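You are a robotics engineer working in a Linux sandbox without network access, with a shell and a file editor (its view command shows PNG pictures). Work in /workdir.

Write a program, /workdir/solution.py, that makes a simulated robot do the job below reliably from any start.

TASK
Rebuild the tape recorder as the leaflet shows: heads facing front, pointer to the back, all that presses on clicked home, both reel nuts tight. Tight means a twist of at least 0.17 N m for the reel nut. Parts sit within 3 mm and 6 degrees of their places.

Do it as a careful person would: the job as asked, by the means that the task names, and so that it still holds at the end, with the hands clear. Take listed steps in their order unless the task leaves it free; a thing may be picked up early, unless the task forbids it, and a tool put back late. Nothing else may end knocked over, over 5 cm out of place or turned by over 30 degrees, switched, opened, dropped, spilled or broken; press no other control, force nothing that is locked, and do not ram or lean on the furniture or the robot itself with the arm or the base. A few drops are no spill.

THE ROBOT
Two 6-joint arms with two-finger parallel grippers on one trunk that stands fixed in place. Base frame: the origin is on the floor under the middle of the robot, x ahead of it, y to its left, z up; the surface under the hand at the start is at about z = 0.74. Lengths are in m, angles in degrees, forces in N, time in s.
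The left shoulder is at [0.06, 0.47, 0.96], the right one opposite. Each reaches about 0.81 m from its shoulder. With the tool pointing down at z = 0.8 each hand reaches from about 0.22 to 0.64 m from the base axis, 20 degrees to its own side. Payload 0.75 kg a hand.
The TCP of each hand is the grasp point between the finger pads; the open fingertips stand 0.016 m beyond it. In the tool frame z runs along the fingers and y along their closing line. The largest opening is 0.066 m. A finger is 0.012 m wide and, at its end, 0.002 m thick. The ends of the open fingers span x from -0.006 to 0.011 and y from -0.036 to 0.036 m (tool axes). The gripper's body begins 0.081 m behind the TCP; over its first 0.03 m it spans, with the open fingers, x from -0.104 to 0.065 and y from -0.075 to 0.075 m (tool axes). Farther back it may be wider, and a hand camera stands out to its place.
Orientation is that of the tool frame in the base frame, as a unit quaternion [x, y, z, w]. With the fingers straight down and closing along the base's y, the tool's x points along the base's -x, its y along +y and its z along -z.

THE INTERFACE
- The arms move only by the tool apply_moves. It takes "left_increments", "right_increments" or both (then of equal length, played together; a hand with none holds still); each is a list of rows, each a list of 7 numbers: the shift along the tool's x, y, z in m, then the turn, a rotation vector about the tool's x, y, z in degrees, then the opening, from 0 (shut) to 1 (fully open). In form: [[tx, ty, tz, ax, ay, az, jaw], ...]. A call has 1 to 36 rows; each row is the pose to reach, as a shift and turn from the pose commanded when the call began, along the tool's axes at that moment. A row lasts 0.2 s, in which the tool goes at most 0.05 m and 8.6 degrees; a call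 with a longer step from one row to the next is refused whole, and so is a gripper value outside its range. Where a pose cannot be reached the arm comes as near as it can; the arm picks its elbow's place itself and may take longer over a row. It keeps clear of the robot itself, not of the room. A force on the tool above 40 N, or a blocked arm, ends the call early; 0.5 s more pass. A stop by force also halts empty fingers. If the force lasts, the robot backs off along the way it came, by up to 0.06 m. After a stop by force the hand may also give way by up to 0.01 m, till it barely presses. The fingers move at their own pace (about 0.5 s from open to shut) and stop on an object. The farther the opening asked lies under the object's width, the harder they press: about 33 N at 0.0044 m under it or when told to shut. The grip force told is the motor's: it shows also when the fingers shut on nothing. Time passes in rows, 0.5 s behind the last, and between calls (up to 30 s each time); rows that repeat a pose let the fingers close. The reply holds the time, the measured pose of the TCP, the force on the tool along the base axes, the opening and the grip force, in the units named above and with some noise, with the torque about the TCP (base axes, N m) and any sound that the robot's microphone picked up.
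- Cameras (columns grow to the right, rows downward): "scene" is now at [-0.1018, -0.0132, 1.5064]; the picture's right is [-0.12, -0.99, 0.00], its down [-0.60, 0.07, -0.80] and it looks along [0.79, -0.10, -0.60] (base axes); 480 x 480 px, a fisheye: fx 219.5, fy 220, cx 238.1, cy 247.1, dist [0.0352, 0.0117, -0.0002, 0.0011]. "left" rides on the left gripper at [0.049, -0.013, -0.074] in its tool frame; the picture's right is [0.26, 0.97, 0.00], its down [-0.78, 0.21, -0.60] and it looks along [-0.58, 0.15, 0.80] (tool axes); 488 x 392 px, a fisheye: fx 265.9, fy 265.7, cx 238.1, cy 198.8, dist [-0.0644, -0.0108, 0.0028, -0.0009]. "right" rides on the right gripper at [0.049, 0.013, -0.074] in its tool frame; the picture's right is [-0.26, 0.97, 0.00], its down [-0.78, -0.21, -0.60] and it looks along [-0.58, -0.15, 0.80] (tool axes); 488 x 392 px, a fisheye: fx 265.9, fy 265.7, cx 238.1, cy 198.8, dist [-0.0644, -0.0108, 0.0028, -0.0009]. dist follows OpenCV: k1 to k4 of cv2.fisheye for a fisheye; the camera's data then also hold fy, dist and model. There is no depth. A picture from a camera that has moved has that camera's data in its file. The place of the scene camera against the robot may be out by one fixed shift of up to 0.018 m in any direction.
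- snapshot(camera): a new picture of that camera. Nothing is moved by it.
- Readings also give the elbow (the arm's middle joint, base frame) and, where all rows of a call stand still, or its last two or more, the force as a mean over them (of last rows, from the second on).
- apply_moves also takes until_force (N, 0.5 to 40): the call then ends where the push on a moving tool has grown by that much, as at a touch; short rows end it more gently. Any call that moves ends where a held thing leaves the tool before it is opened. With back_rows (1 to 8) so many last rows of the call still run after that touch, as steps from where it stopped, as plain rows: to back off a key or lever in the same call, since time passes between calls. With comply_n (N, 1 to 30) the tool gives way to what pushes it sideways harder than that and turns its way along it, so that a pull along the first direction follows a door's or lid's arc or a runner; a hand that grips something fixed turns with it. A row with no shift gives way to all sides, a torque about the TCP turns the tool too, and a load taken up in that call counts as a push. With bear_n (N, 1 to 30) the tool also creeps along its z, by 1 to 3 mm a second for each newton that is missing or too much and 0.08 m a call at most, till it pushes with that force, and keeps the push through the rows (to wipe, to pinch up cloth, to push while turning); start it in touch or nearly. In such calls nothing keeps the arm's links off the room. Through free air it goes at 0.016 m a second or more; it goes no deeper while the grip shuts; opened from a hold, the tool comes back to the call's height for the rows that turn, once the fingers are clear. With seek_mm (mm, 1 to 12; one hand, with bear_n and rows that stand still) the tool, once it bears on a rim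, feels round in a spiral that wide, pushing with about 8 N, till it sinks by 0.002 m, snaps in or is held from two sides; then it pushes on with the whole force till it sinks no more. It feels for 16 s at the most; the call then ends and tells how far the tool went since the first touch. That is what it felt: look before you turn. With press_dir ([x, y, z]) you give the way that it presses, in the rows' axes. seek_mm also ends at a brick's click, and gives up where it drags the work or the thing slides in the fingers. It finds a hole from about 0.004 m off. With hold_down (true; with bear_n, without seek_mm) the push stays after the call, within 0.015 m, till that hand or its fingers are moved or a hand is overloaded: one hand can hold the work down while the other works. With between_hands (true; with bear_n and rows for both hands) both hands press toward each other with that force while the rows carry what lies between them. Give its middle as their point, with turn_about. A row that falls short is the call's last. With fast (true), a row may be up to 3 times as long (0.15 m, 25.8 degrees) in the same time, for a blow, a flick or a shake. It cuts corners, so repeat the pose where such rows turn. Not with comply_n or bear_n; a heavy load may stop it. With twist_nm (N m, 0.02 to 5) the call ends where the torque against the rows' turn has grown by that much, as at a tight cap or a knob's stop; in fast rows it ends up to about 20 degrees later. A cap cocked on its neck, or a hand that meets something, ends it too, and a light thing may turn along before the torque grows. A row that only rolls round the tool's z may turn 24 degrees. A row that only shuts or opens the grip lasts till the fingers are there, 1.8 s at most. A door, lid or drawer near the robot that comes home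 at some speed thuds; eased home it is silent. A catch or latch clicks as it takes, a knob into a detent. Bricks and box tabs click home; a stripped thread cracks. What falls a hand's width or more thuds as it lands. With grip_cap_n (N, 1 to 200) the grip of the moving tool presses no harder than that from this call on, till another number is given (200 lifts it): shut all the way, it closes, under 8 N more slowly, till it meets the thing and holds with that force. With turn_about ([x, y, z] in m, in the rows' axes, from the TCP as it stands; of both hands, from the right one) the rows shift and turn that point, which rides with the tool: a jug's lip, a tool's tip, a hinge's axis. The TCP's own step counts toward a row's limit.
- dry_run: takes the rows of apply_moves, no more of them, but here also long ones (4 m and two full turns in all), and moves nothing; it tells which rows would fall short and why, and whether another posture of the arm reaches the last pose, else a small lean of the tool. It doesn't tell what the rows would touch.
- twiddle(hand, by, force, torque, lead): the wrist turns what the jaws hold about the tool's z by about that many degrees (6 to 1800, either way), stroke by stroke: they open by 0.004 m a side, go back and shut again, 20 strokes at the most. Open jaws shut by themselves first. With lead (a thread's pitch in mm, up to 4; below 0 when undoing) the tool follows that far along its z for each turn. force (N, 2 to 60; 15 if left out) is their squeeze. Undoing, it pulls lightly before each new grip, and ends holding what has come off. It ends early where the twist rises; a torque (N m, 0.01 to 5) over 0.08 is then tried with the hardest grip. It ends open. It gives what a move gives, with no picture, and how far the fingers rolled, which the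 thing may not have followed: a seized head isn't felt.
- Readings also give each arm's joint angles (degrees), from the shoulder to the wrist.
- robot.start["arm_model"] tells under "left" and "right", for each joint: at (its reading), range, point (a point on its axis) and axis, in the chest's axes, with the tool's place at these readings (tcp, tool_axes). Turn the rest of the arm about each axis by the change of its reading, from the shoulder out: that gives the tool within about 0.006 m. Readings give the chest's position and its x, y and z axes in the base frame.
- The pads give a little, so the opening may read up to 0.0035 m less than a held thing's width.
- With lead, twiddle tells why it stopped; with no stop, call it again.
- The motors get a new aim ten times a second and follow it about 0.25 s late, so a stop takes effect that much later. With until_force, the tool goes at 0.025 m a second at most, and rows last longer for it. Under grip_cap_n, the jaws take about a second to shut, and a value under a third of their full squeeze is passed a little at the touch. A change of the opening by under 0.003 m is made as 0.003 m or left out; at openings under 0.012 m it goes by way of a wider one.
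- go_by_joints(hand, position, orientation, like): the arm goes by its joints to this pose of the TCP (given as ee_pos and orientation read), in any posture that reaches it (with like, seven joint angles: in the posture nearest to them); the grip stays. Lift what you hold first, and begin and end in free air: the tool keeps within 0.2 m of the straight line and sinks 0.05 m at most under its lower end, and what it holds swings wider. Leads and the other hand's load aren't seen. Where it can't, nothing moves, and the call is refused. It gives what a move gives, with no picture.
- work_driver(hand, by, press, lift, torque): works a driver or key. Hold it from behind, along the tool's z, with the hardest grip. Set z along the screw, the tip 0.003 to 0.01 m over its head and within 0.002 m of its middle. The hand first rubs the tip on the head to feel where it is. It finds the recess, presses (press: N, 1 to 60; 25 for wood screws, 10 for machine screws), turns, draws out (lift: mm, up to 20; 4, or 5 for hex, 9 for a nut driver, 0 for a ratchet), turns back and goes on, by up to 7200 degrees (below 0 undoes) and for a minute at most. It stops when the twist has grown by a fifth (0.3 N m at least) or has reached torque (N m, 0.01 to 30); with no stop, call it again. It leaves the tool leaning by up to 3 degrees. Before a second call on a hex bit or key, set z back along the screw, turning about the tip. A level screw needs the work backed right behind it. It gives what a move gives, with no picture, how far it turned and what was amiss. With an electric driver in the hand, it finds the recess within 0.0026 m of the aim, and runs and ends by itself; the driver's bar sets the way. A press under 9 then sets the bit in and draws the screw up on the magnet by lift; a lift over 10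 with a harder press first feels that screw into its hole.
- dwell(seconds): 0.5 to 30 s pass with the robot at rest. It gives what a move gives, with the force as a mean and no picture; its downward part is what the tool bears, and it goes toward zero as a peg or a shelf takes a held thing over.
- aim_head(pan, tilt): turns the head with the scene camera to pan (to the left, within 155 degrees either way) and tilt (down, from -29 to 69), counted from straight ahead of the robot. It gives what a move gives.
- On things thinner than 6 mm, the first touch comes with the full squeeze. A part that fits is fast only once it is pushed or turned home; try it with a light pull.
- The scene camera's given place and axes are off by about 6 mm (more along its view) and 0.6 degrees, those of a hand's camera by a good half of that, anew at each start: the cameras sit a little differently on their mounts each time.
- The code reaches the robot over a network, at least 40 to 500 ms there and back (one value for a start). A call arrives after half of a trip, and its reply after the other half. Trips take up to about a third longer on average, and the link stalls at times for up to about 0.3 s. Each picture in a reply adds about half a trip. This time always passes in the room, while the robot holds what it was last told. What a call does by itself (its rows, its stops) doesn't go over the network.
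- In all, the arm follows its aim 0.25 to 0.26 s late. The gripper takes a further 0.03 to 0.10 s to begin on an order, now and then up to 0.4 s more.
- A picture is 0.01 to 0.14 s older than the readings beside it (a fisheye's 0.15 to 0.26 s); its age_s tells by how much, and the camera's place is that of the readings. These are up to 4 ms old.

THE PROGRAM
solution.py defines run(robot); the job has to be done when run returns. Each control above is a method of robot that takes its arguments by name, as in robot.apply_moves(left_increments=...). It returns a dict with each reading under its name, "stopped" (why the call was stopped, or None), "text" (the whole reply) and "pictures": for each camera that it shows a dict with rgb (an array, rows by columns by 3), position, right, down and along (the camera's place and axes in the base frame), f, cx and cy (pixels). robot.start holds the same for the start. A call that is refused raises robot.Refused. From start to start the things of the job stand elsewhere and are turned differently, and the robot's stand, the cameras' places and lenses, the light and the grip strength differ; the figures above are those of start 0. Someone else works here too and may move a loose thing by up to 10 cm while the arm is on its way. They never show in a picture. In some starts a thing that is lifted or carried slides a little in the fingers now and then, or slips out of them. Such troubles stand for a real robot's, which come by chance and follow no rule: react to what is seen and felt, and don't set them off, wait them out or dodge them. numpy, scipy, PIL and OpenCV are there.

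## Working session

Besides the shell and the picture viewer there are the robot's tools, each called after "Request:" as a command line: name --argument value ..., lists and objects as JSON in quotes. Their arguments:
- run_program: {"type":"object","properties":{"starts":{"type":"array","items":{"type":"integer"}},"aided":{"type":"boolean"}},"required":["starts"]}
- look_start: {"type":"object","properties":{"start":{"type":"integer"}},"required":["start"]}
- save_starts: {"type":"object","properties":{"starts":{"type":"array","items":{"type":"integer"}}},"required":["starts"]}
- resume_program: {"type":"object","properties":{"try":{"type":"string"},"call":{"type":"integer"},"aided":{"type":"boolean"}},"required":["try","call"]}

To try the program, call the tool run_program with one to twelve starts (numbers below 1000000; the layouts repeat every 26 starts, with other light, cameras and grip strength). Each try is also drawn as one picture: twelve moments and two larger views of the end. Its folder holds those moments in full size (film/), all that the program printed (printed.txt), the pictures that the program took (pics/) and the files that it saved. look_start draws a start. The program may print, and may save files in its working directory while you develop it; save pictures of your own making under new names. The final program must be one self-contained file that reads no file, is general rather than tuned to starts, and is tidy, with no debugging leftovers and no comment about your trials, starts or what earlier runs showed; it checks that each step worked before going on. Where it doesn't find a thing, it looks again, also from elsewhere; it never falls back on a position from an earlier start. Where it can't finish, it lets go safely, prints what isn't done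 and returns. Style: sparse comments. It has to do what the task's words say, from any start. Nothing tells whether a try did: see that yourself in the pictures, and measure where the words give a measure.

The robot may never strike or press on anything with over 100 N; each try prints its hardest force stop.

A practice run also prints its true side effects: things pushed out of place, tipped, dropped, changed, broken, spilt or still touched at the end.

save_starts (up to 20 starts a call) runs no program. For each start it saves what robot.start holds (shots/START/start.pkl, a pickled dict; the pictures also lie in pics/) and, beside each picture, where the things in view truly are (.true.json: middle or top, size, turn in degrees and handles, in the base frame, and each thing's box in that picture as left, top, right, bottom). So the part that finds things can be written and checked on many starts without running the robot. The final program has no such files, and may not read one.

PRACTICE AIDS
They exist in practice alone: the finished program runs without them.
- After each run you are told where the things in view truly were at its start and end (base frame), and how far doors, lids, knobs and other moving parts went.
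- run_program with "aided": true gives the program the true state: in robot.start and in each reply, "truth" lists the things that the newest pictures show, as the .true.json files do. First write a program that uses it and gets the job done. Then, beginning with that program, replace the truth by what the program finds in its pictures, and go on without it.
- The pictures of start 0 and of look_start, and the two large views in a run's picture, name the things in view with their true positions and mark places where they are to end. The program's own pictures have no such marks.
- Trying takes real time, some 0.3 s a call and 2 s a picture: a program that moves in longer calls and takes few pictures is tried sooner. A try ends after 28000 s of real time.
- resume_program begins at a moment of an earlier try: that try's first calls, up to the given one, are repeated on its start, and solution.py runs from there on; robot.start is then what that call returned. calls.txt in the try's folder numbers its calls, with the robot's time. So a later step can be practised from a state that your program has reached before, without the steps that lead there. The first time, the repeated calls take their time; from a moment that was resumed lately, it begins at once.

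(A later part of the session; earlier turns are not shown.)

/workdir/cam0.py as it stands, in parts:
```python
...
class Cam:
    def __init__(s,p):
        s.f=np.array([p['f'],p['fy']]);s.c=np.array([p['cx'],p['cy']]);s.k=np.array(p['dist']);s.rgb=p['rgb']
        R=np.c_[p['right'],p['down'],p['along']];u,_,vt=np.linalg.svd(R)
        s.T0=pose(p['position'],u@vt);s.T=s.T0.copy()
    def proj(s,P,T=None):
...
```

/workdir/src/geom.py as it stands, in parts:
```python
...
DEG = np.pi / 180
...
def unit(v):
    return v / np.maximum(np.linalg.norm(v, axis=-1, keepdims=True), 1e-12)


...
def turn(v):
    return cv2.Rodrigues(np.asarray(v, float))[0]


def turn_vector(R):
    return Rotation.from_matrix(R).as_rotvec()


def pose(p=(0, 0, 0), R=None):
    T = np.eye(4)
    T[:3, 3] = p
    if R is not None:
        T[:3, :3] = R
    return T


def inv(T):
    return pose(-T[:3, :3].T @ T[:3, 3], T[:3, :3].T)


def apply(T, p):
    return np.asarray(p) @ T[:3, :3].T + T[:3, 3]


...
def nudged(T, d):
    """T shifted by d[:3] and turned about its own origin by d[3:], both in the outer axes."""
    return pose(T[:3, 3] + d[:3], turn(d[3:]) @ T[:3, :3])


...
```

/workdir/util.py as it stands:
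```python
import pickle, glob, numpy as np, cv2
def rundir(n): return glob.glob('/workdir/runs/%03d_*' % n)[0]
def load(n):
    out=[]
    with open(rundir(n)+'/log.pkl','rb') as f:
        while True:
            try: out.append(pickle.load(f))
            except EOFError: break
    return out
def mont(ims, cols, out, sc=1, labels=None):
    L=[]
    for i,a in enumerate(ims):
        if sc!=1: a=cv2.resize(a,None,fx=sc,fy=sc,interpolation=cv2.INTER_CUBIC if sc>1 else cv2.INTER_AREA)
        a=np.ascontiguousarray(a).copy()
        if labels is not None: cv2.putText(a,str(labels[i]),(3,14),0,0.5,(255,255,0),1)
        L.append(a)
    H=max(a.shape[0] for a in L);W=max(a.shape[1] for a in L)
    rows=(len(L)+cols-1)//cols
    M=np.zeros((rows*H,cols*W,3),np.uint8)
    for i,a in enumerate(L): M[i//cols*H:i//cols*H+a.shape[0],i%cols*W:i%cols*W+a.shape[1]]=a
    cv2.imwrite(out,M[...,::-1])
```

View /workdir/v/a.png

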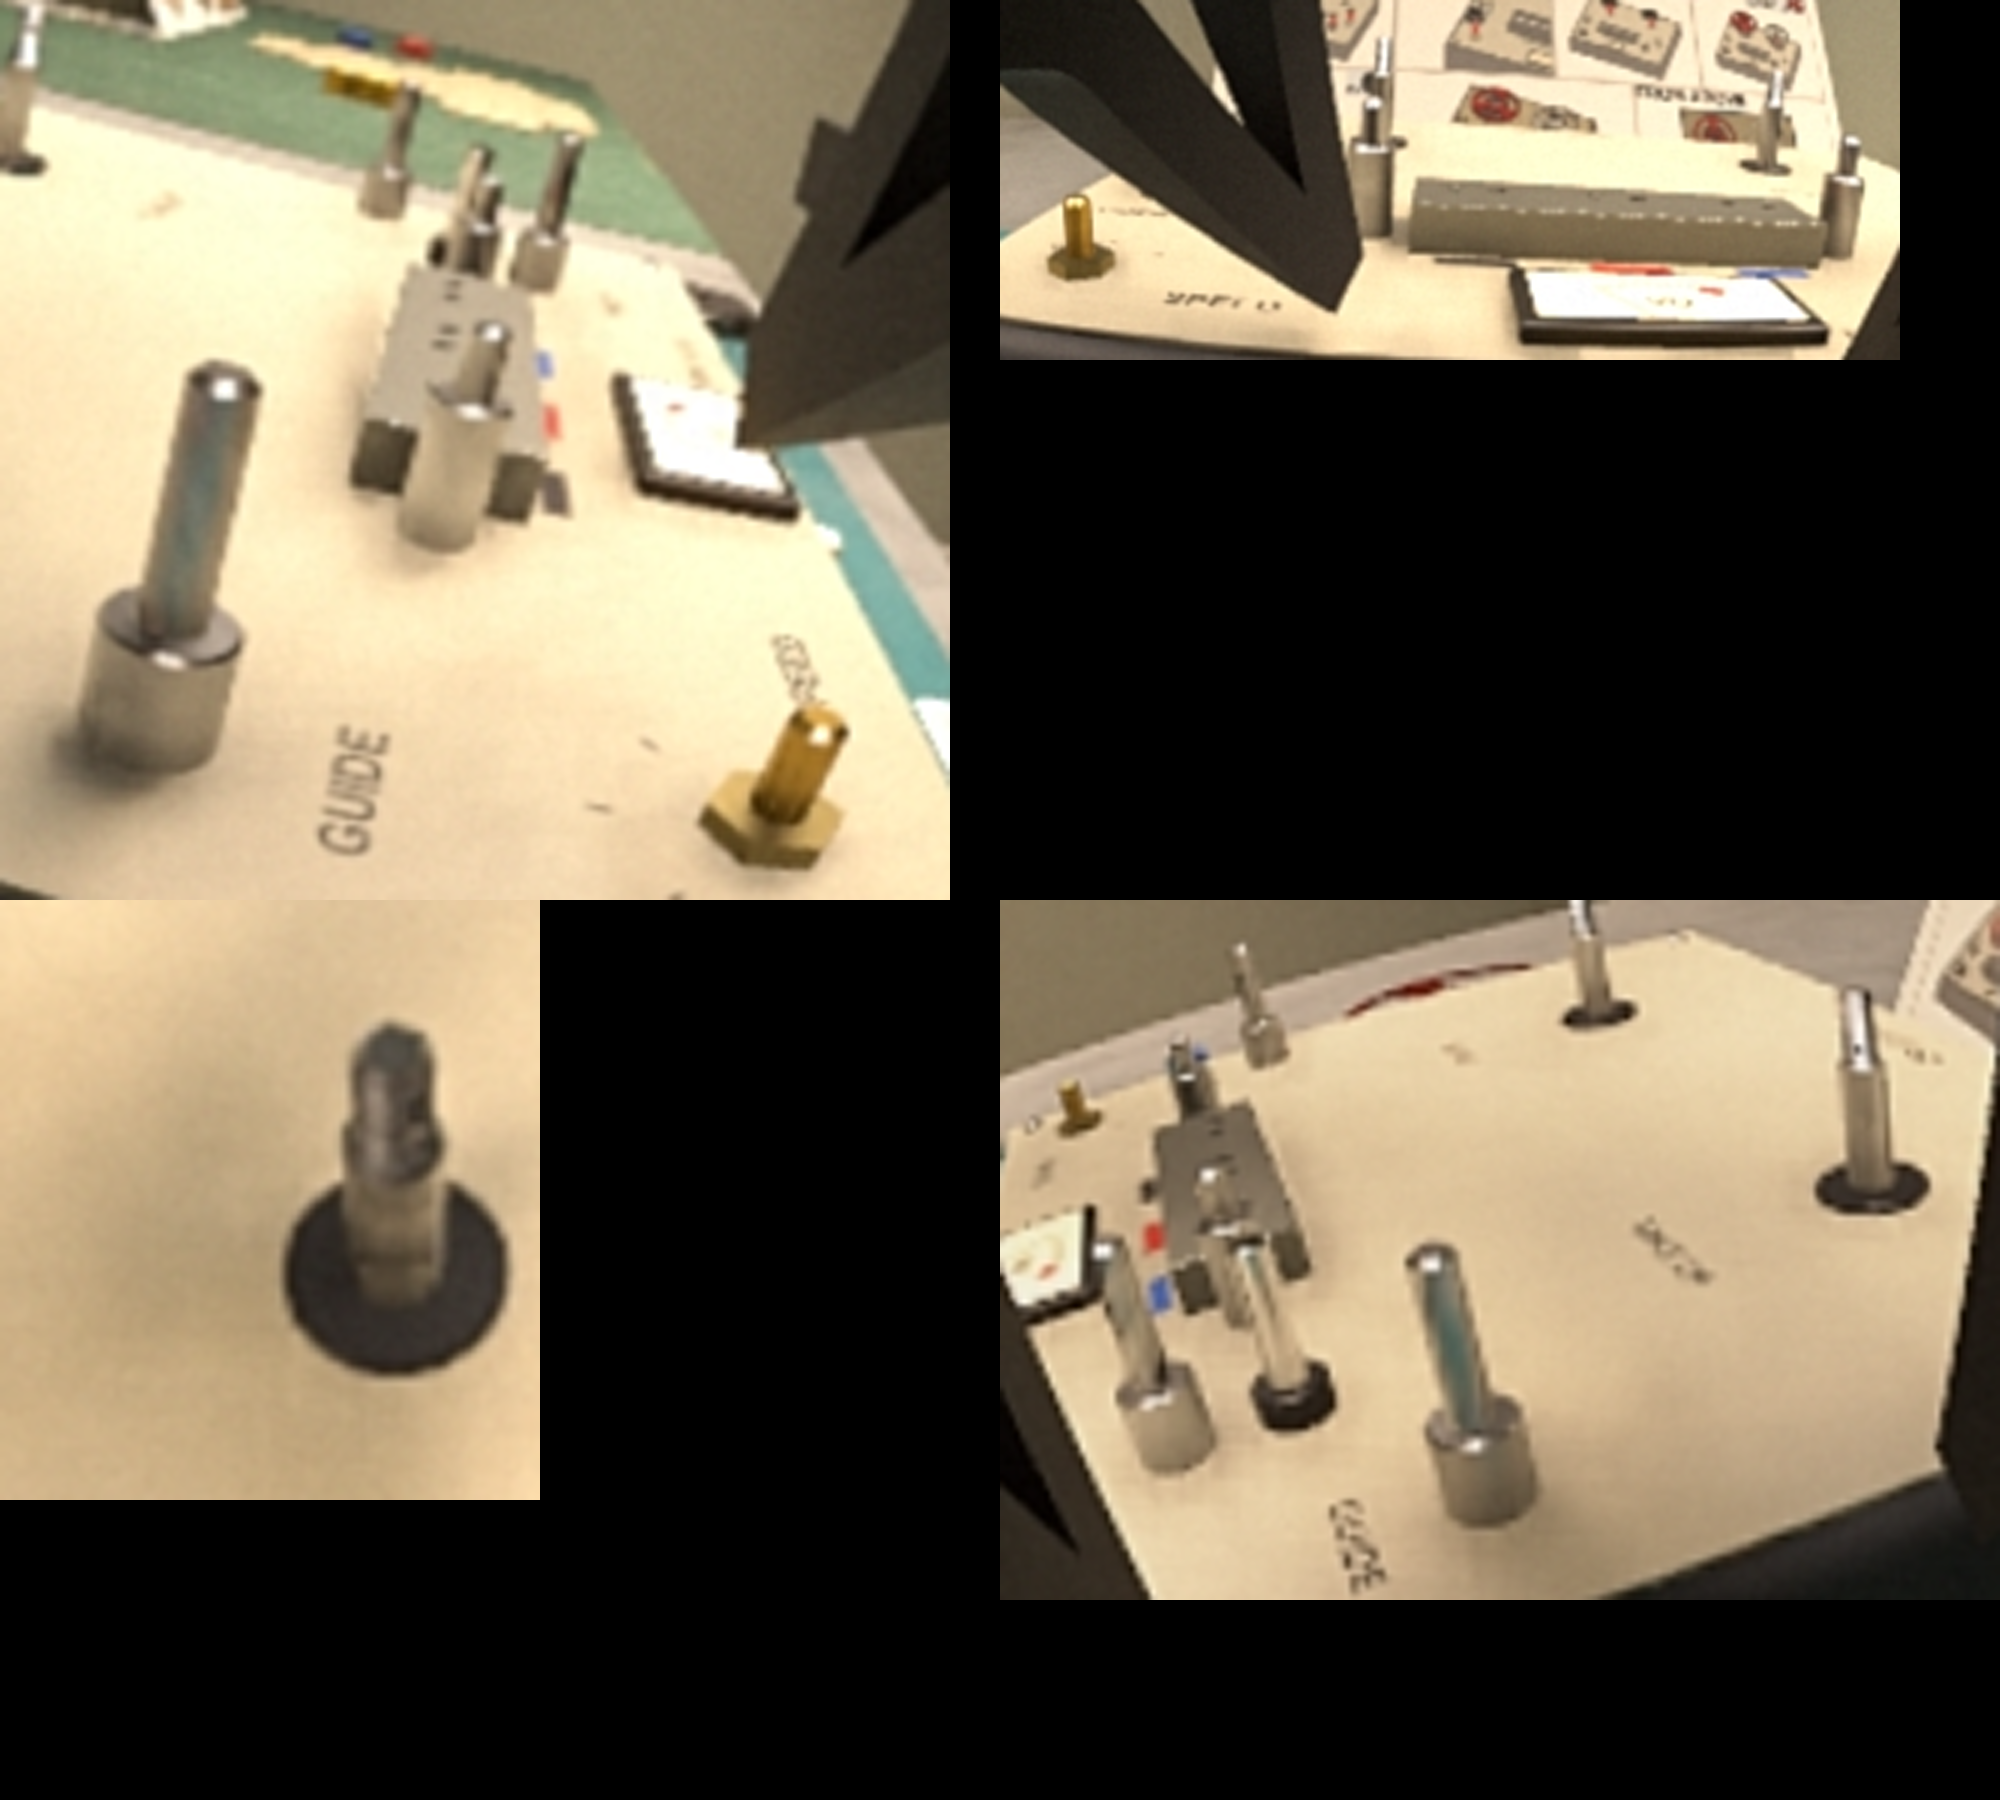

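```bash
cd /workdir; cat > src/solids.py <<'E'


# ---------------------------------------------------------------- shapes

class Solid:
    """A convex solid between two rings of points, given in mm."""

    def __init__(self, low, high, colour, top=None, shiny=False, trust=1.0):
        low, high = np.asarray(low, float) * MM, np.asarray(high, float) * MM
        n = len(low)
        i, j = np.arange(n), np.roll(np.arange(n), -1)
        self.points = np.vstack([low, high])
        self.middle = self.points.mean(0)
        self.radius = np.linalg.norm(self.points - self.middle, axis=1).max()
        normals = unit(np.vstack([np.cross(high[j] - low, high - low[j]) * 1e6,
                                  np.cross(low, low[j]).sum(0) * 1e6, np.cross(high, high[j]).sum(0) * 1e6]))
        centres = np.vstack([(low + low[j] + high + high[j]) / 4, low.mean(0), high.mean(0)])
        self.normals = normals * np.sign(((centres - self.middle) * normals).sum(1))[:, None]
        self.offsets = (self.normals * centres).sum(1)
        self.ends = np.vstack([np.c_[i, j], np.c_[i, j] + n, np.c_[j, j + n]])
        self.faces = np.vstack([np.c_[i, i * 0 + n], np.c_[i, i * 0 + n + 1], np.c_[i, j]])
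        self.sharp = (self.normals[self.faces[:, 0]] * self.normals[self.faces[:, 1]]).sum(1) < 0.85
        self.colours = np.array([colour] * (n + 1) + [colour if top is None else top], float)
        self.shiny, self.trust = shiny, trust


def ring(x, y, r, z, n, phase=0.0):
    a = phase + np.arange(n) * 2 * np.pi / n
    return np.c_[x + r * np.cos(a), y + r * np.sin(a), np.full(n, z)]


def round_bar(x, y, r, z0, z1, colour, r1=None, n=None, **kw):
    n = n or (16 if r < 5 else 24 if r < 15 else 48)
    k = 1 + (np.pi / n) ** 2 / 3
    return Solid(ring(x, y, r * k, z0, n), ring(x, y, (r1 or r) * k, z1, n), colour, **kw)


def prism(outline, z0, z1, colour, **kw):
    return Solid([(*p, z0) for p in outline], [(*p, z1) for p in outline], colour, **kw)


def box(x0, x1, y0, y1, z0, z1, colour, **kw):
    return prism([(x0, y0), (x1, y0), (x1, y1), (x0, y1)], z0, z1, colour, **kw)


def cast(origin, rays, placed):
    """Depth, colour, gloss and owner (index into placed, -1 for none) of what each ray meets first."""
    depth, owner = np.full(len(rays), np.inf), np.full(len(rays), -1)
    colour, shiny = np.zeros((len(rays), 3)), np.zeros(len(rays), bool)
    for k, (solids, T) in enumerate(placed):
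        o, d = (origin - T[:3, 3]) @ T[:3, :3], rays @ T[:3, :3]
        for s in solids:
            m = s.middle - o
            far = m @ m - s.radius ** 2
            near = np.flatnonzero(d @ m > np.sqrt(far)) if far > 0 else np.arange(len(d))
            if not len(near):
                continue
            rate = d[near] @ s.normals.T
            rate[np.abs(rate) < 1e-9] = 1e-9
            t = (s.offsets - s.normals @ o) / rate
            entry = np.where(rate < 0, t, -np.inf)
            face, t0 = entry.argmax(1), entry.max(1)
            hit = (t0 > 0) & (t0 < np.where(rate > 0, t, np.inf).min(1)) & (t0 < depth[near])
            near, face = near[hit], face[hit]
            depth[near], owner[near], shiny[near] = t0[hit], k, s.shiny
            colour[near] = s.colours[face] * (0.65 + 0.35 * np.maximum(s.normals[face] @ T[2, :3], -0.5))[:, None]
    return depth, colour, shiny, owner


# ---------------------------------------------------------------- pictures

class View:
    """One fisheye picture and the pose T of its camera (x right, y down, z along)."""

    def __init__(self, picture):
        self.image = cv2.GaussianBlur(picture['rgb'].astype(np.float32), (0, 0), 0.5)
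        self.f = np.array([picture['f'], picture['fy']])
        self.c = np.array([picture['cx'], picture['cy']])
        self.k = np.r_[np.asarray(picture['dist'])[::-1], 1.0]
        u, _, vt = np.linalg.svd(np.c_[picture['right'], picture['down'], picture['along']])
        self.T = pose(picture['position'], u @ vt)
        self.riders = []

    def project(self, points, T=None):
        T = self.T if T is None else T
        p = (points - T[:3, 3]) @ T[:3, :3]
        r = np.hypot(p[..., 0], p[..., 1]) + 1e-12
        t = np.arctan2(r, p[..., 2])
        d = np.where(t < 1.4, t * np.polyval(self.k, t * t), t * 5)
        return p[..., :2] * (d / r)[..., None] * self.f + self.c

    def rays(self, uv):
        m = (np.asarray(uv, float) - self.c) / self.f
        d = np.linalg.norm(m, axis=-1) + 1e-12
        table = np.linspace(0, 1.4, 700)
        t = np.interp(d, table * np.polyval(self.k, table ** 2), table)
        return np.concatenate([m * (np.sin(t) / d)[..., None], np.cos(t)[..., None]], -1) @ self.T[:3, :3].T

    def inside(self, uv, margin=3):
        h, w = self.image.shape[:2]
        u, v = uv[..., 0], uv[..., 1]
        return ((u > margin) & (u < w - 1 - margin) & (v > margin) & (v < h - 1 - margin)
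                & (np.linalg.norm(uv - self.c, axis=-1) < self.f[0] * LENS_CIRCLE - margin))

    def sample(self, uv):
        flat = np.asarray(uv, np.float32).reshape(-1, uv.shape[-2], 2)
        out = cv2.remap(self.image, flat[..., 0], flat[..., 1], cv2.INTER_LINEAR, borderMode=cv2.BORDER_REPLICATE)
        return out.reshape(*uv.shape[:-1], 3)

    def carried(self):
        """What rides with the camera, placed in the world."""
        return [(solids, self.T @ T) for solids, T in self.riders]


LENS_CIRCLE = 0.94


class Edges:
    """Points on the edges that some solids should show in a view, and the picture's edges near them."""

    def __init__(self, view, sought, others, reach, spacing=3.0):
        self.view = view
        eye = view.T[:3, 3]
        a, b, trust, source = [], [], [], []
        for k, (solids, T) in enumerate(sought):
            o = (eye - T[:3, 3]) @ T[:3, :3]
            for j, s in enumerate(solids):
                front = (s.normals @ o > s.offsets)[s.faces]
                shown = np.flatnonzero(((front[:, 0] != front[:, 1]) | (front[:, 0] & s.sharp)) & (s.trust > 0))
                ends = apply(T, s.points)[s.ends[shown]]
                a.append(ends[:, 0]), b.append(ends[:, 1]), trust.append(np.full(len(shown), s.trust))
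                source.append(np.c_[shown * 0 + k, shown * 0 + j, shown])
        a, b, trust, source = (np.concatenate(v) for v in (a, b, trust, source))
        along = unit(b - a)
        nearest = a + along * np.clip(((eye - a) * along).sum(1), 0, np.linalg.norm(b - a, axis=1))[:, None]
        pixels = np.linalg.norm(b - a, axis=1) / np.linalg.norm(nearest - eye, axis=1) * view.f[0]
        count = np.clip(np.ceil(pixels / spacing), 1, 400).astype(int)
        e = np.repeat(np.arange(len(a)), count)
        part = (np.arange(len(e)) - np.repeat(np.cumsum(count) - count, count) + 0.5) / count[e]
        points = a[e] + (b - a)[e] * part[:, None]
        uv = view.project(points)
        step = (view.project(points + along[e] * 1e-4) - uv) * 1e4 * (np.linalg.norm(b - a, axis=1) / count)[e, None]
        keep = view.inside(uv)
        e, part, points, uv, step = e[keep], part[keep], points[keep], uv[keep], step[keep]
        normal = unit(step[:, ::-1] * [1, -1])
        n = len(uv)
        rays = view.rays(np.vstack([uv, uv - 1.2 * normal, uv + 1.2 * normal]))
        depth, colour, shiny, owner = cast(eye, rays, sought + others)
        depth, shiny, owner = depth.reshape(3, n), shiny.reshape(3, n), owner.reshape(3, n)
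        distance = np.linalg.norm(points - eye, axis=1)
        change = colour[2 * n:] - colour[n:2 * n]
        vague = shiny[1:].any(0) | (owner[1:] < 0).any(0)
        hidden = (depth[0] < distance - 0.0012) | ((owner[1:] >= len(sought)) & (depth[1:] < distance - 0.01)).any(0)
        flush = np.abs(depth[1] - depth[2]) < 0.004 if np.isfinite(depth).all() else \
            np.abs(np.nan_to_num(depth[1], posinf=9) - np.nan_to_num(depth[2], posinf=9)) < 0.004
        contrast = np.linalg.norm(change, axis=1)
        keep = ~hidden & ((contrast > 12) | (vague & ~flush))
        self.points, self.uv, self.normal = points[keep], uv[keep], normal[keep]
        self.source, self.part = source[e][keep], part[keep]
        self.weight = (trust[e] * np.minimum(np.linalg.norm(step, axis=1) / 3, 1) * np.where(vague, 0.5, 1))[keep]
        self.change, self.vague = change[keep], vague[keep]
        self.search(reach)

    def search(self, reach):
        if not len(self.uv):
            self.offset = self.strength = np.zeros((0, 1))
            return
        s = np.arange(-reach - 2, reach + 3.0)
        line = self.uv[:, None] + s[:, None] * self.normal[:, None]
        side = self.normal[:, None, ::-1] * [0.8, -0.8]
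        profile = (self.view.sample(line) + self.view.sample(line + side) + self.view.sample(line - side)) / 3
        slope = (profile[:, 2:] - profile[:, :-2]) / 2
        r = np.where(self.vague[:, None], np.linalg.norm(slope, axis=2), (slope * unit(self.change)[:, None]).sum(2))
        before, peak, after = r[:, :-2], r[:, 1:-1], r[:, 2:]
        found = (peak > before) & (peak >= after) & (peak > 2.5) & self.view.inside(line[:, 2:-2], 2)
        self.offset = s[2:-2] + np.clip(0.5 * (after - before) / np.maximum(2 * peak - before - after, 1e-6), -1, 1)
        due = np.where(self.vague, 20, np.clip(0.2 * np.linalg.norm(self.change, axis=1), 6, 30))
        self.strength = np.where(found, np.minimum(peak / due[:, None], 1) ** 2, 0)

    def pull(self, moved, width):
        """For points moved along their normals: where the nearby picture edges lie, and how much they count."""
        w = self.strength * np.exp(-0.5 * ((self.offset - moved[:, None]) / width) ** 2)
        total = w.sum(1)
        return (w * self.offset).sum(1) / (total + 1e-9), self.weight * total / (total + 0.1)

    def support(self, width=1.0):
        """The weight of the edges that the picture bears out."""
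        return float(self.weight @ (self.strength * np.exp(-0.5 * (self.offset / width) ** 2)).max(1, initial=0))

    def slopes(self, pivot):
        """Pixels along the normal for a nudge of the points about the pivot."""
        g = np.stack([((self.view.project(self.points + 1e-5 * d) - self.uv) * self.normal).sum(1) for d in np.eye(3)], 1)
        return np.c_[g, np.cross(self.points - pivot, g)] * 1e5


def best_nudge(edge_sets, pivot, stiffness, home, widths):
    """The nudge about the pivot that lays the edges on the pictures, held toward `home` by `stiffness`."""
    slopes = [e.slopes(pivot) for e in edge_sets]
    d = np.zeros(6)
    for width in widths:
        H, g = stiffness.copy(), stiffness @ home
        for e, J in zip(edge_sets, slopes):
            aim, w = e.pull(J @ d, width)
            w = w / max(1.0, (width / 2) ** 2)
            H += J.T @ (J * w[:, None])
            g += J.T @ (w * aim)
        d = np.linalg.solve(H, g)
    return d, H


def spring(shift, twist, axes=np.eye(3)):
    """Stiffness for spreads in mm and degrees along the given axes."""
    K = np.zeros((6, 6))
    K[:3, :3] = axes @ np.diag(np.ones(3) / (np.asarray(shift) * MM) ** 2) @ axes.T
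    K[3:, 3:] = axes @ np.diag(np.ones(3) / (np.asarray(twist) * DEG) ** 2) @ axes.T
    return K
E
cat > lib.py <<'E'
import re
for _f in ['geom','solids']: exec(open(f'/workdir/src/{_f}.py').read())
from util import *
np.set_printoptions(precision=2,suppress=True,linewidth=200)
def draw(view, edge_sets, sc=2, roi=None):
    im=cv2.resize(np.clip(view.image,0,255).astype(np.uint8),None,fx=sc,fy=sc,interpolation=cv2.INTER_CUBIC)
    for e in edge_sets:
        ok=(e.strength*np.exp(-.5*e.offset**2)).max(1,initial=0)
        for p,o in zip(e.uv,ok):
            q=(p+.5)*sc-.5
            cv2.circle(im,(int(q[0]*16),int(q[1]*16)),12,(0,255,0) if o>.4 else (255,0,255),-1,cv2.LINE_AA,4)
    if roi is not None:
        x,y,r=roi; im=cv2.getRectSubPix(im,(int(2*r*sc),int(2*r*sc)),(float(x*sc),float(y*sc)))
    return im[::-1,::-1]
def render(view, placed):
    h,w=view.image.shape[:2]
    uv=np.stack(np.meshgrid(np.arange(w),np.arange(h)),-1).reshape(-1,2)
    return cast(view.T[:3,3],view.rays(uv),placed)[1].reshape(h,w,3).clip(0,255).astype(np.uint8)
def views(run):
    out={};last=None
    for n,name,kw,res in load(run):
        if isinstance(res,dict) and 't' in res: last=res
        if isinstance(res,dict):
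            for c,p in res.get('pictures',{}).items():
                v=View(p);v.name=c;v.read=last;v.T0=v.T.copy();v.truth=res.get('truth');v.n=n
                if c!='scene': v.tool=pose(last[c+'_ee_pos'],Rotation.from_quat(last[c+'_orientation']).as_matrix());v.open=last[c+'_opening']
                out[n if n else c]=v
    return out
E
cat > a1.py <<'E'
from lib import *
V=views(4)
for c in ('left','right'):
    M=[inv(v.tool)@v.T for v in V.values() if v.name==c]
    print(c,np.mean([m[:3,3] for m in M],0)*1000,np.std([m[:3,3] for m in M],0)*1000,Rotation.from_matrix([m[:3,:3] for m in M]).mean().as_rotvec(degrees=True))
print([(n,V[n].open) for n in (158,160,162,164,166,168,186,196)])
v=V[158];g=v.image.max(2)
# lens circle
a=np.max([v.image.max(2) for v in V.values() if v.name=='left'],0)
yy,xx=np.nonzero((a>60)); print(np.hypot(xx-v.c[0],yy-v.c[1]).max()); yy,xx=np.nonzero((a<12)); print(np.percentile(np.hypot(xx-v.c[0],yy-v.c[1]),[0,1,5]))
ims=[]
for n in (158,164):
    im=cv2.resize((255*(V[n].image/255).clip(0,1)**.5).astype(np.uint8),None,fx=2,fy=2,interpolation=cv2.INTER_CUBIC)
    ims.append(im)
mont(ims,2,'v/a.png')
E
python3 a1.py
```

```text
left [ 49.69 -13.14 -73.44] [0.39 0.47 0.25] [-31.15 -23.99  72.45]
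right [ 47.49  12.58 -74.42] [0.65 0.74 1.58] [-25.77 -33.34 100.8 ]
[(158, 0.0659), (160, 0.05), (162, 0.033), (164, 0.023), (166, 0.013), (168, 0.0), (186, 0.0659), (196, 0.0)]
270.95064126146667
[269.58 270.98 271.95]
```

View /workdir/v/a.png

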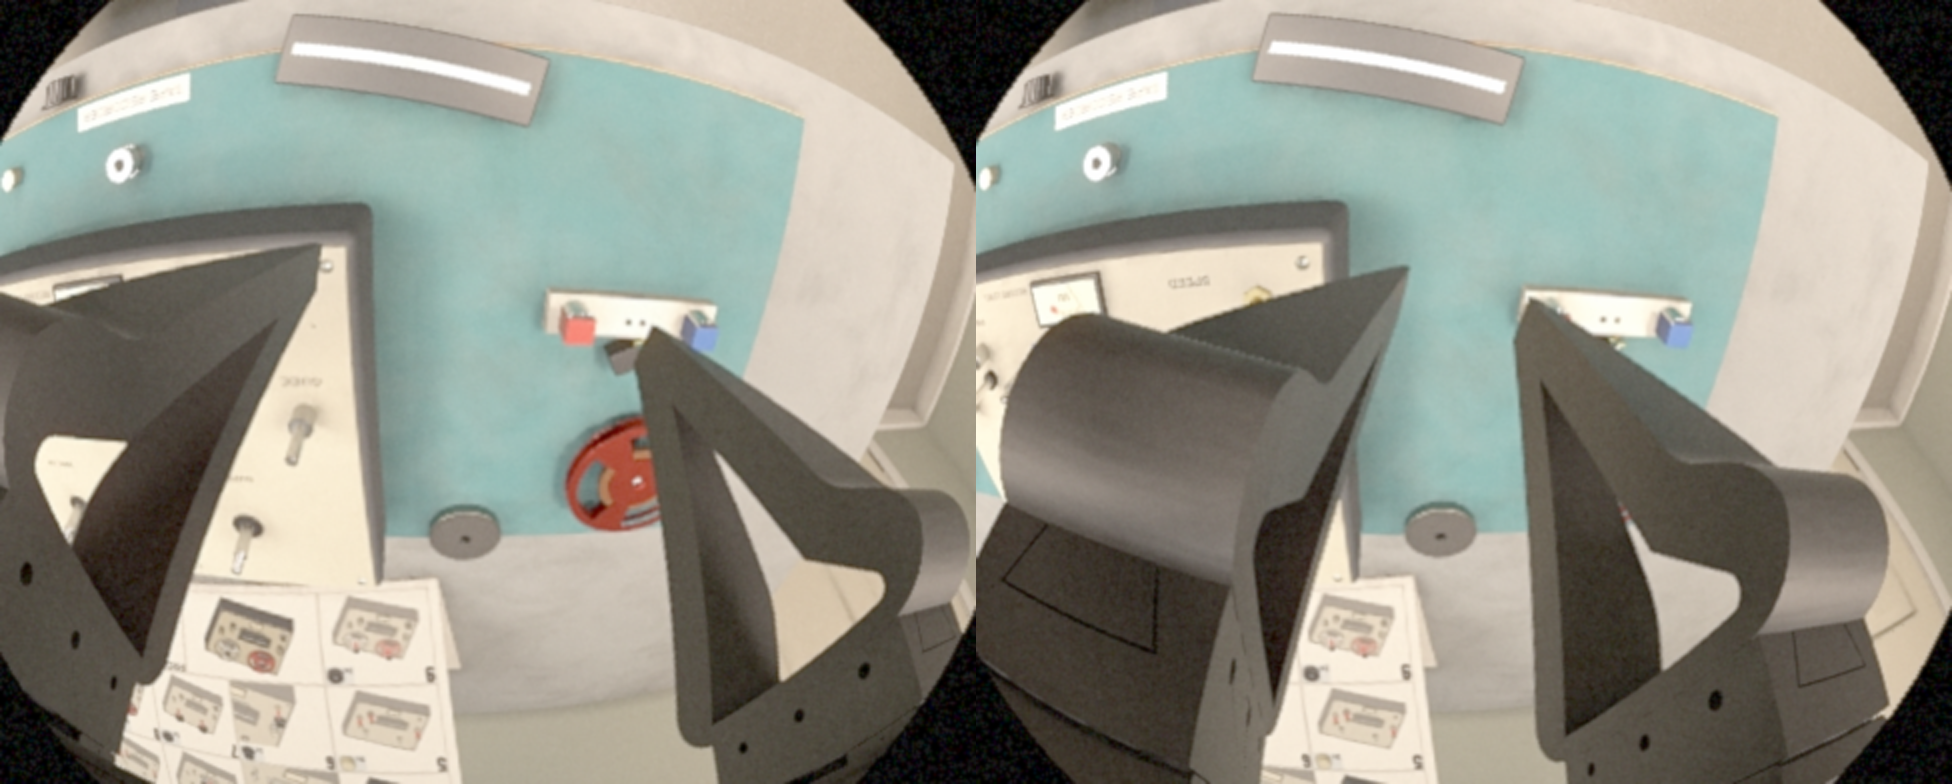

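```bash
cd /workdir; sed -i 's/LENS_CIRCLE = 0.94/LENS_CIRCLE = 1.0/' src/solids.py; cat > a1.py <<'E'
from lib import *
V=views(4)
S=pickle.load(open('shots/3/start.pkl','rb'))
for c in ('left','right'):
    M=[]
    for k in range(20):
        S=pickle.load(open(f'shots/{k}/start.pkl','rb'));v=View(S['pictures'][c]);M.append(inv(pose(S[c+'_ee_pos'],Rotation.from_quat(S[c+'_orientation']).as_matrix()))@v.T)
    Tm=pose(np.mean([m[:3,3] for m in M],0),Rotation.from_matrix([m[:3,:3] for m in M]).mean().as_matrix())
    print(c,Tm[:3,3]*1000,np.std([m[:3,3] for m in M],0)*1000,turn_vector(Tm[:3,:3])/DEG)
    if c=='left': TL=Tm
v=V[158];v.T=TL
def tri(a,b,s):
    A=np.zeros((3,3));B=np.zeros(3)
    for p,w in((a,.0659),(b,.023)):
        d=v.rays(np.array(p)/2-.25);o=TL[:3,3]-Y*s*w/2;Q=np.eye(3)-np.outer(d,d);A+=Q;B+=Q@o
    return np.linalg.solve(A,B)*1000
for a,b,s in [((654,326),(555,298),1),((636,367),(538,342),1),((690,745),(575,758),1),((838,480),(717,463),1),((890,490),(790,467),1),((968,555),(911,545),1),((922,540),(813,530),1),((675,405),(565,378),1),((864,670),(739,700),1),((798,716),(668,742),1),((319,244),(432,266),-1),((27,573),(258,668),-1),((150,683),(296,735),-1),((140,340),(352,385),-1)]: print(s,tri(a,b,s))
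E
python3 a1.py
```

```text
left [ 48.76 -12.53 -73.41] [0.63 0.93 0.16] [-31.14 -23.97  72.4 ]
right [ 48.48  12.64 -73.95] [0.63 0.84 0.12] [-25.68 -33.35 100.82]
1 [10.97  1.18 15.97]
1 [ 1.83  0.6  14.19]
1 [-24.18  10.33 -55.52]
1 [ 21.66   8.68 -37.39]
1 [ 25.86  13.8  -42.11]
1 [ 28.83  23.67 -55.48]
1 [ 28.88   7.5  -53.64]
1 [ 5.69  2.23 -2.91]
1 [ 14.6    8.38 -61.36]
1 [  2.17   8.79 -61.2 ]
-1 [11.14  0.54 16.11]
-1 [ 14.18  -7.01 -60.91]
-1 [-21.07  -6.43 -56.47]
-1 [ 21.49  -4.73 -37.46]
```

```bash
cd /workdir; cat > ba.py <<'E'
from lib import *
def bundle(build, P, obs, free, iters, psig=3.0, verbose=True):
    """obs: list of (group, view, fn(model)->(sought,others)); group dict: K (stiffness), T0, T; view.T=group T. Params in mm."""
    P0=dict(P)
    for reach,width in iters:
        M=build(P);Ms=[build({**P,k:P[k]+.01}) for k in free]
        groups=[];[groups.append(o[0]) for o in obs if not any(o[0] is g for g in groups)]
        n=len(free);N=n+6*len(groups);rows=[]
        for g,v,fn in obs:
            v.T=g['T'];s,o=fn(M);e=Edges(v,s,o+v.carried(),reach);v.e=e
            Jc=-e.slopes(v.T[:3,3]);Jp=np.zeros((len(e.uv),n))
            def pts(s):
                out=np.zeros((len(e.uv),3))
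                for k,j in np.unique(e.source[:,:2],axis=0):
                    m=(e.source[:,0]==k)&(e.source[:,1]==j);so=s[k][0][j];en=apply(s[k][1],so.points)[so.ends[e.source[m,2]]]
                    out[m]=en[:,0]+(en[:,1]-en[:,0])*e.part[m,None]
                return out
            for i,m in enumerate(Ms): Jp[:,i]=(-Jc[:,:3]*(pts(fn(m)[0])-e.points)).sum(1)/.01
            gi=[i for i,x in enumerate(groups) if x is g][0]
            rows.append((e,np.c_[Jp,Jc],np.r_[np.arange(n),n+6*gi+np.arange(6)]))
        d=np.zeros(N)
        for w in [width,width*.7,width*.5,width*.5]:
            H=np.zeros((N,N));b=np.zeros(N)
            H[:n,:n]=np.eye(n)/psig**2;b[:n]=[(P0[k]-P[k])/psig**2 for k in free]
            for i,g in enumerate(groups):
                s=slice(n+6*i,n+6*i+6);H[s,s]+=g['K'];b[s]+=g['K']@gap(g['T'],g['T0'])
            for e,J,ix in rows:
                aim,wt=e.pull(J@d[ix],w);wt=wt/max(1,(w/2)**2);H[np.ix_(ix,ix)]+=J.T@(J*wt[:,None]);b[ix]+=J.T@(wt*aim)
            d=np.linalg.solve(H,b)
        for i,k in enumerate(free): P[k]+=d[i]
        for i,g in enumerate(groups): g['T']=nudged(g['T'],d[n+6*i:n+6*i+6])
        if verbose: print('support %.2f'%(sum(e.support() for e,_,_ in rows)/sum(e.weight.sum() for e,_,_ in rows)),end=' ')
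    sd=np.sqrt(np.diag(np.linalg.inv(H)))
    print('\n',' '.join('%s=%.2f(%.2f)'%(k,P[k],sd[i]) for i,k in enumerate(free)))
    for g,v,fn in obs: v.T=g['T']
    return P
E
cat > cal_f.py <<'E'
from ba import *
MOUNT={'left':pose([.0488,-.0127,-.0737],turn(np.array([-31.14,-23.97,72.4])*DEG)),'right':pose([.0488,.0127,-.0737],turn(np.array([-25.68,-33.35,100.82])*DEG))}
BL=(30,28,26)
def build(P):
    out=[]
    for s in(1,-1):
        def sect(z,x0,x1,y0,y1): return [(x0,s*y0,z),(x1,s*y0,z),(x1,s*y1,z),(x0,s*y1,z)]
        tip=[(P['xa'],s*P['ya'],P['za']),(P['xb'],s*P['ya'],P['zb']),(P['xb'],s*P['yb'],P['zb']),(P['xa'],s*P['yb'],P['za'])]
        f=lambda a,b,z:a+(b-a)*(z-P['za'])/(-55-P['za'])
        mid=sect(-37,f(P['xa'],P['xc'],-37),P['xd'],f(P['ya'],P['yc'],-37),P['yd'])
        base=sect(-55,P['xc'],21,P['yc'],P['yd']+2)
        lobe=[ring(P['lx'],P['lz'],P['lr'],s*y,20)[:,[0,2,1]] for y in (P['yc']-1,P['ye'])]
        out.append([Solid(tip,mid,BL),Solid(mid,base,BL),Solid(*lobe,BL,trust=.5),Solid(sect(-55,-23,24,9,24),sect(-85,-23,24,9,24),BL,trust=0)])
    return out
P=dict(xa=1.5,xb=11,za=15.5,zb=16,ya=.3,yb=1.5,xc=-23,xd=21.5,yc=8,yd=20,lx=17,lz=-50,lr=12,ye=24)
V=views(4);obs=[];G={}
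def add(v,key,c,w):
    g=G.setdefault(key,dict(T=MOUNT[c].copy(),T0=MOUNT[c],K=spring(2,.3)))
    obs.append((g,v,lambda M:([(M[0],pose([0,w/2,0])),(M[1],pose([0,-w/2,0]))],[])))
for n in (140,154,158,160,162,164,166,180,186,188,190,192,194): add(V[n],(0,V[n].name),V[n].name,V[n].open)
if __name__=='__main__':
    P=bundle(build,P,obs,list(P),[(25,14),(20,10),(12,6),(8,4),(5,3),(4,2)])
    for k in range(1,20):
        S=pickle.load(open(f'shots/{k}/start.pkl','rb'))
        for c in MOUNT: add(View(S['pictures'][c]),(k,c),c,S[c+'_opening'])
    bundle(build,P,obs[13:],[],[(30,18),(20,10),(12,6),(8,4)])
    P=bundle(build,P,obs,list(P),[(8,4),(5,3),(4,2),(4,2)])
    for c in MOUNT:
        d=np.array([gap(g['T0'],g['T']) for k,g in G.items() if k[1]==c])/np.repeat([MM,DEG],3);print(c,d.mean(0),d.std(0),d[0])
    mont([draw(obs[i][1],[obs[i][1].e]) for i in (2,5,12,20)],2,'v/a.png',.8)
    pickle.dump((P,{k:g['T'] for k,g in G.items()}),open('finger.pkl','wb'))
E
time python3 cal_f.py
```

```text
support 0.19 support 0.56 support 0.74 support 0.85 support 0.88 support 0.89 
 xa=0.08(1.01) xb=10.03(1.01) za=16.75(0.33) zb=16.88(0.35) ya=-0.10(0.05) yb=1.76(0.21) xc=-26.43(0.98) xd=20.32(0.98) yc=7.33(0.05) yd=25.80(0.23) lx=18.28(0.98) lz=-48.55(0.19) lr=10.11(0.10) ye=26.67(0.10)
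support 0.18 support 0.40 support 0.68 support 0.84 
 
support 0.89 support 0.88 support 0.89 support 0.89 
 xa=-0.65(0.32) xb=9.24(0.32) za=16.88(0.17) zb=16.93(0.17) ya=-0.11(0.04) yb=1.67(0.14) xc=-26.88(0.32) xd=19.70(0.31) yc=7.24(0.05) yd=25.72(0.18) lx=17.96(0.33) lz=-48.60(0.08) lr=9.88(0.10) ye=26.58(0.09)
left [-0.56  0.08  1.87 -0.23  0.05  0.01] [2.09 2.25 3.55 0.2  0.18 0.14] [-1.58 -0.65  0.51 -0.01 -0.05  0.13]
right [ 0.63  0.45  1.3   0.03  0.09 -0.04] [2.84 1.95 3.67 0.17 0.19 0.15] [ 2.87  2.72 -0.2  -0.21  0.15  0.13]
real	0m4.581s
user	0m4.771s
sys	0m0.216s
```

View /workdir/v/a.png

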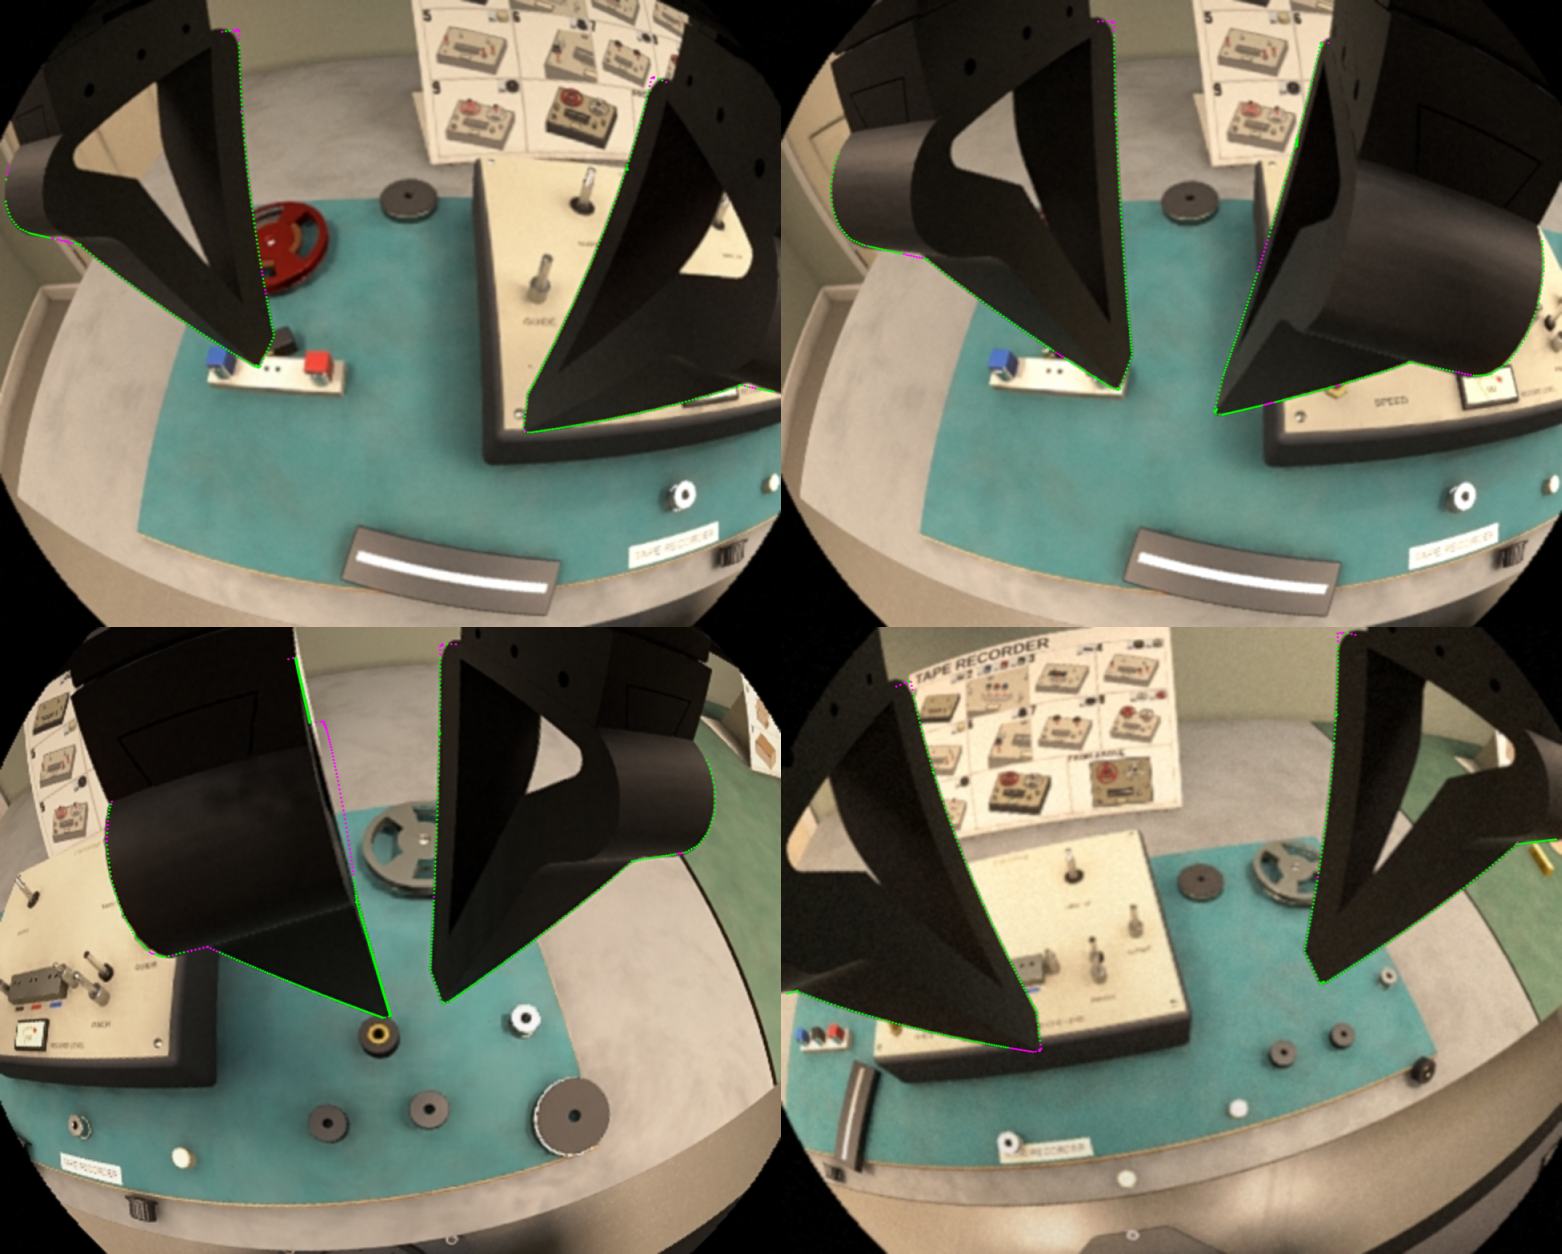

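```bash
cd /workdir
cat > cal_d.py <<'E'
from ba import *
import cal_f
FP,GM=pickle.load(open('finger.pkl','rb'));FM=cal_f.build(FP)
def ride(v,mount):
    v.riders=[(FM[0],inv(mount)@pose([0,v.open/2,0])),(FM[1],inv(mount)@pose([0,-v.open/2,0]))]
CREAM=(238,222,182);DARK=(48,44,44);CH=(150,142,128);HOLE=(25,25,22)
def build(P):
    H=P['H'];s=[]
    s+=[box(-P['px'],P['px'],-P['py'],P['py'],-1,0,CREAM),box(-115,115,-145,145,-H+3,-1,DARK,trust=0)]
    s+=[box(P['bx0'],P['bx1'],P['by0'],P['by1'],0,P['bz'],(135,132,116))]
    for k,c in zip((1,0,-1),((75,68,62),(220,70,60),(85,115,200))):
        y=P['hy']+k*P['hp']
        s+=[round_bar(P['hx'],y+d*P['hd'],P['hr'],P['bz'],P['bz']+.03,HOLE) for d in(1,-1)]
        s+=[box(P['lx']-P['lh'],P['lx']+P['lh'],y-P['lw'],y+P['lw'],0,.03,c)]
    s+=[box(P['vx']-P['vh'],P['vx']+P['vh'],P['vy']-P['vw'],P['vy']+P['vw'],0,P['vz'],DARK),box(P['vx']-P['vh2'],P['vx']+P['vh2'],P['vy']-P['vw2'],P['vy']+P['vw2'],P['vz'],P['vz2'],(250,245,215))]
    for d in(1,-1):
        s+=[round_bar(P['sx'],d*P['sy'],P['sr'],0,P['sh'],DARK),round_bar(P['sx'],d*P['sy'],P['sr1'],0,P['sz1'],CH,shiny=True),round_bar(P['sx'],d*P['sy'],P['sr2'],P['sz1'],P['sz2'],CH,shiny=True)]
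        y=P['cy']+d*P['cd']
        s+=[round_bar(P['cx'],y,P['cr1'],0,P['cz1'],CH,shiny=True),round_bar(P['cx'],y,P['cr2'],P['cz1'],P['cz2'],CH,shiny=True)]
        s+=[round_bar(e*P['scx'],d*P['scy'],P['scr'],0,P['scz'],CH,shiny=True,trust=.5) for e in(1,-1)]
    for x,y in((P['gx'],P['gy']),(P['gx'],-P['gy']),(P['qx'],P['qy'])):
        s+=[round_bar(x,y,P['gr1'],0,P['gz1'],CH,shiny=True),round_bar(x,y,P['gr2'],P['gz1'],P['gz2'],CH,shiny=True)]
    s+=[round_bar(P['ax'],P['ay'],P['ar1'],0,P['az1'],DARK),round_bar(P['ax'],P['ay'],P['ar2'],P['az1'],P['az2'],CH,shiny=True)]
    s+=[Solid(*[ring(P['kx'],P['ky'],P['kr1'],z,6,P['kph']*DEG) for z in(0,P['kz1'])],(170,135,50),shiny=True),round_bar(P['kx'],P['ky'],P['kr2'],P['kz1'],P['kz2'],(170,125,30),shiny=True)]
    if 'mx0' in P:
        s+=[box(P['mx0'],P['mx1'],P['my0'],P['my1'],-H-11,-H,(150,130,100),top=(72,140,135)),box(-400,500,-700,700,-H-30,-H-11,(178,166,156),trust=0)]
        s+=[box(P['tx0'],P['tx1'],P['ty0'],P['ty1'],-H,-H+.05,(240,235,220))]
        s+=[box(P['rx0'],P['rx1'],P['ry0'],P['ry1'],-H,-H+P['rz'],(235,220,200))]
        s+=[round_bar(P['rhx'],P['rhy']+d*P['hd'],P['hr'],-H+P['rz'],-H+P['rz']+.03,HOLE) for d in(1,-1)]
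        for x,y,r,h,c in ((126,202,27,12,(105,97,92)),(-172,-371,27,12,(105,97,92)),(-145,-220,11.5,14,(105,97,92)),(-145,-282,11.5,14,(105,97,92))):
            s+=[round_bar(x,y,r+P['pr%d'%r],-H+h-3,-H+h,c,trust=2)]
    return s
P=dict(H=66,px=113,py=143,bx0=-63.5,bx1=-40.5,by0=-36,by1=52.5,bz=9,hx=-49.6,hy=8.2,hp=31,hd=4.6,hr=1.8,lx=-69.1,lh=2,lw=8.5,vx=-94,vy=8.3,vh=13,vw=25,vz=3,vh2=10.5,vw2=22.5,vz2=3.3,
 sx=54,sy=70,sr=9,sh=.5,sr1=4,sz1=24,sr2=3,sz2=36,cx=-52,cy=8.2,cd=52.5,cr1=4.5,cz1=19,cr2=2.3,cz2=26,scx=104,scy=135,scr=2.8,scz=.8,gx=-30,gy=120,qx=-69,qy=-82,gr1=5.5,gz1=11,gr2=3,gz2=34,ax=-49.5,ay=-82,ar1=5.5,az1=4,ar2=2.5,az2=27,kx=-88,ky=115,kr1=7.5,kz1=2.5,kph=0,kr2=2.7,kz2=13)
if __name__=='__main__':
    V=views(4);obs=[];W=pose([.477,.125,.751+.066])
    for n,v in V.items():
        if not isinstance(n,int) or n in(162,164,166,168,190,192,194,196): continue
        m=GM[(0,v.name)];ride(v,m)
        T=inv(W)@v.T0@inv(cal_f.MOUNT[v.name])@m
        g=dict(T=nudged(T,np.r_[0,0,0,np.array([3.4,0,-.9] if v.name=='left' else [3.8,4,-2.4])*DEG]),T0=T,K=spring(10,4));g['T'][:3,3]+=[.003,0,.002] if v.name=='left' else [-.005,-.007,.012]
        obs.append((g,v,lambda M:([(M,np.eye(4))],[])))
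    bundle(build,P,obs,[],[(30,16),(20,10),(16,8),(12,6),(8,4),(6,3)])
    print([(v.n,round(v.e.support()/v.e.weight.sum(),2)) for g,v,_ in obs])
    pickle.dump((P,{v.n:g for g,v,_ in obs}),open('deck.pkl','wb'))
    def ortho(v,z):
        g=np.array([.2,.46,z])-np.arange(920)[None,:,None]*.001*Y-np.arange(460)[:,None,None]*.001*X
        return v.sample(v.project(g)).astype(np.uint8)
    mont([ortho(V[n],-.066) for n in (132,158,170,186)],2,'v/a.png')
E
time python3 cal_d.py
```

```text
support 0.19 support 0.48 support 0.59 support 0.64 support 0.66 support 0.67 
 
[(132, np.float64(0.71)), (134, np.float64(0.65)), (136, np.float64(0.65)), (138, np.float64(0.64)), (140, np.float64(0.75)), (142, np.float64(0.54)), (144, np.float64(0.68)), (146, np.float64(0.59)), (148, np.float64(0.52)), (150, np.float64(0.63)), (152, np.float64(0.59)), (154, np.float64(0.67)), (156, np.float64(0.65)), (158, np.float64(0.75)), (160, np.float64(0.8)), (170, np.float64(0.78)), (172, np.float64(0.69)), (174, np.float64(0.67)), (176, np.float64(0.82)), (178, np.float64(0.75)), (180, np.float64(0.68)), (182, np.float64(0.72)), (184, np.float64(0.53)), (186, np.float64(0.85)), (188, np.float64(0.87))]
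real	0m2.625s
user	0m2.656s
sys	0m0.276s
```

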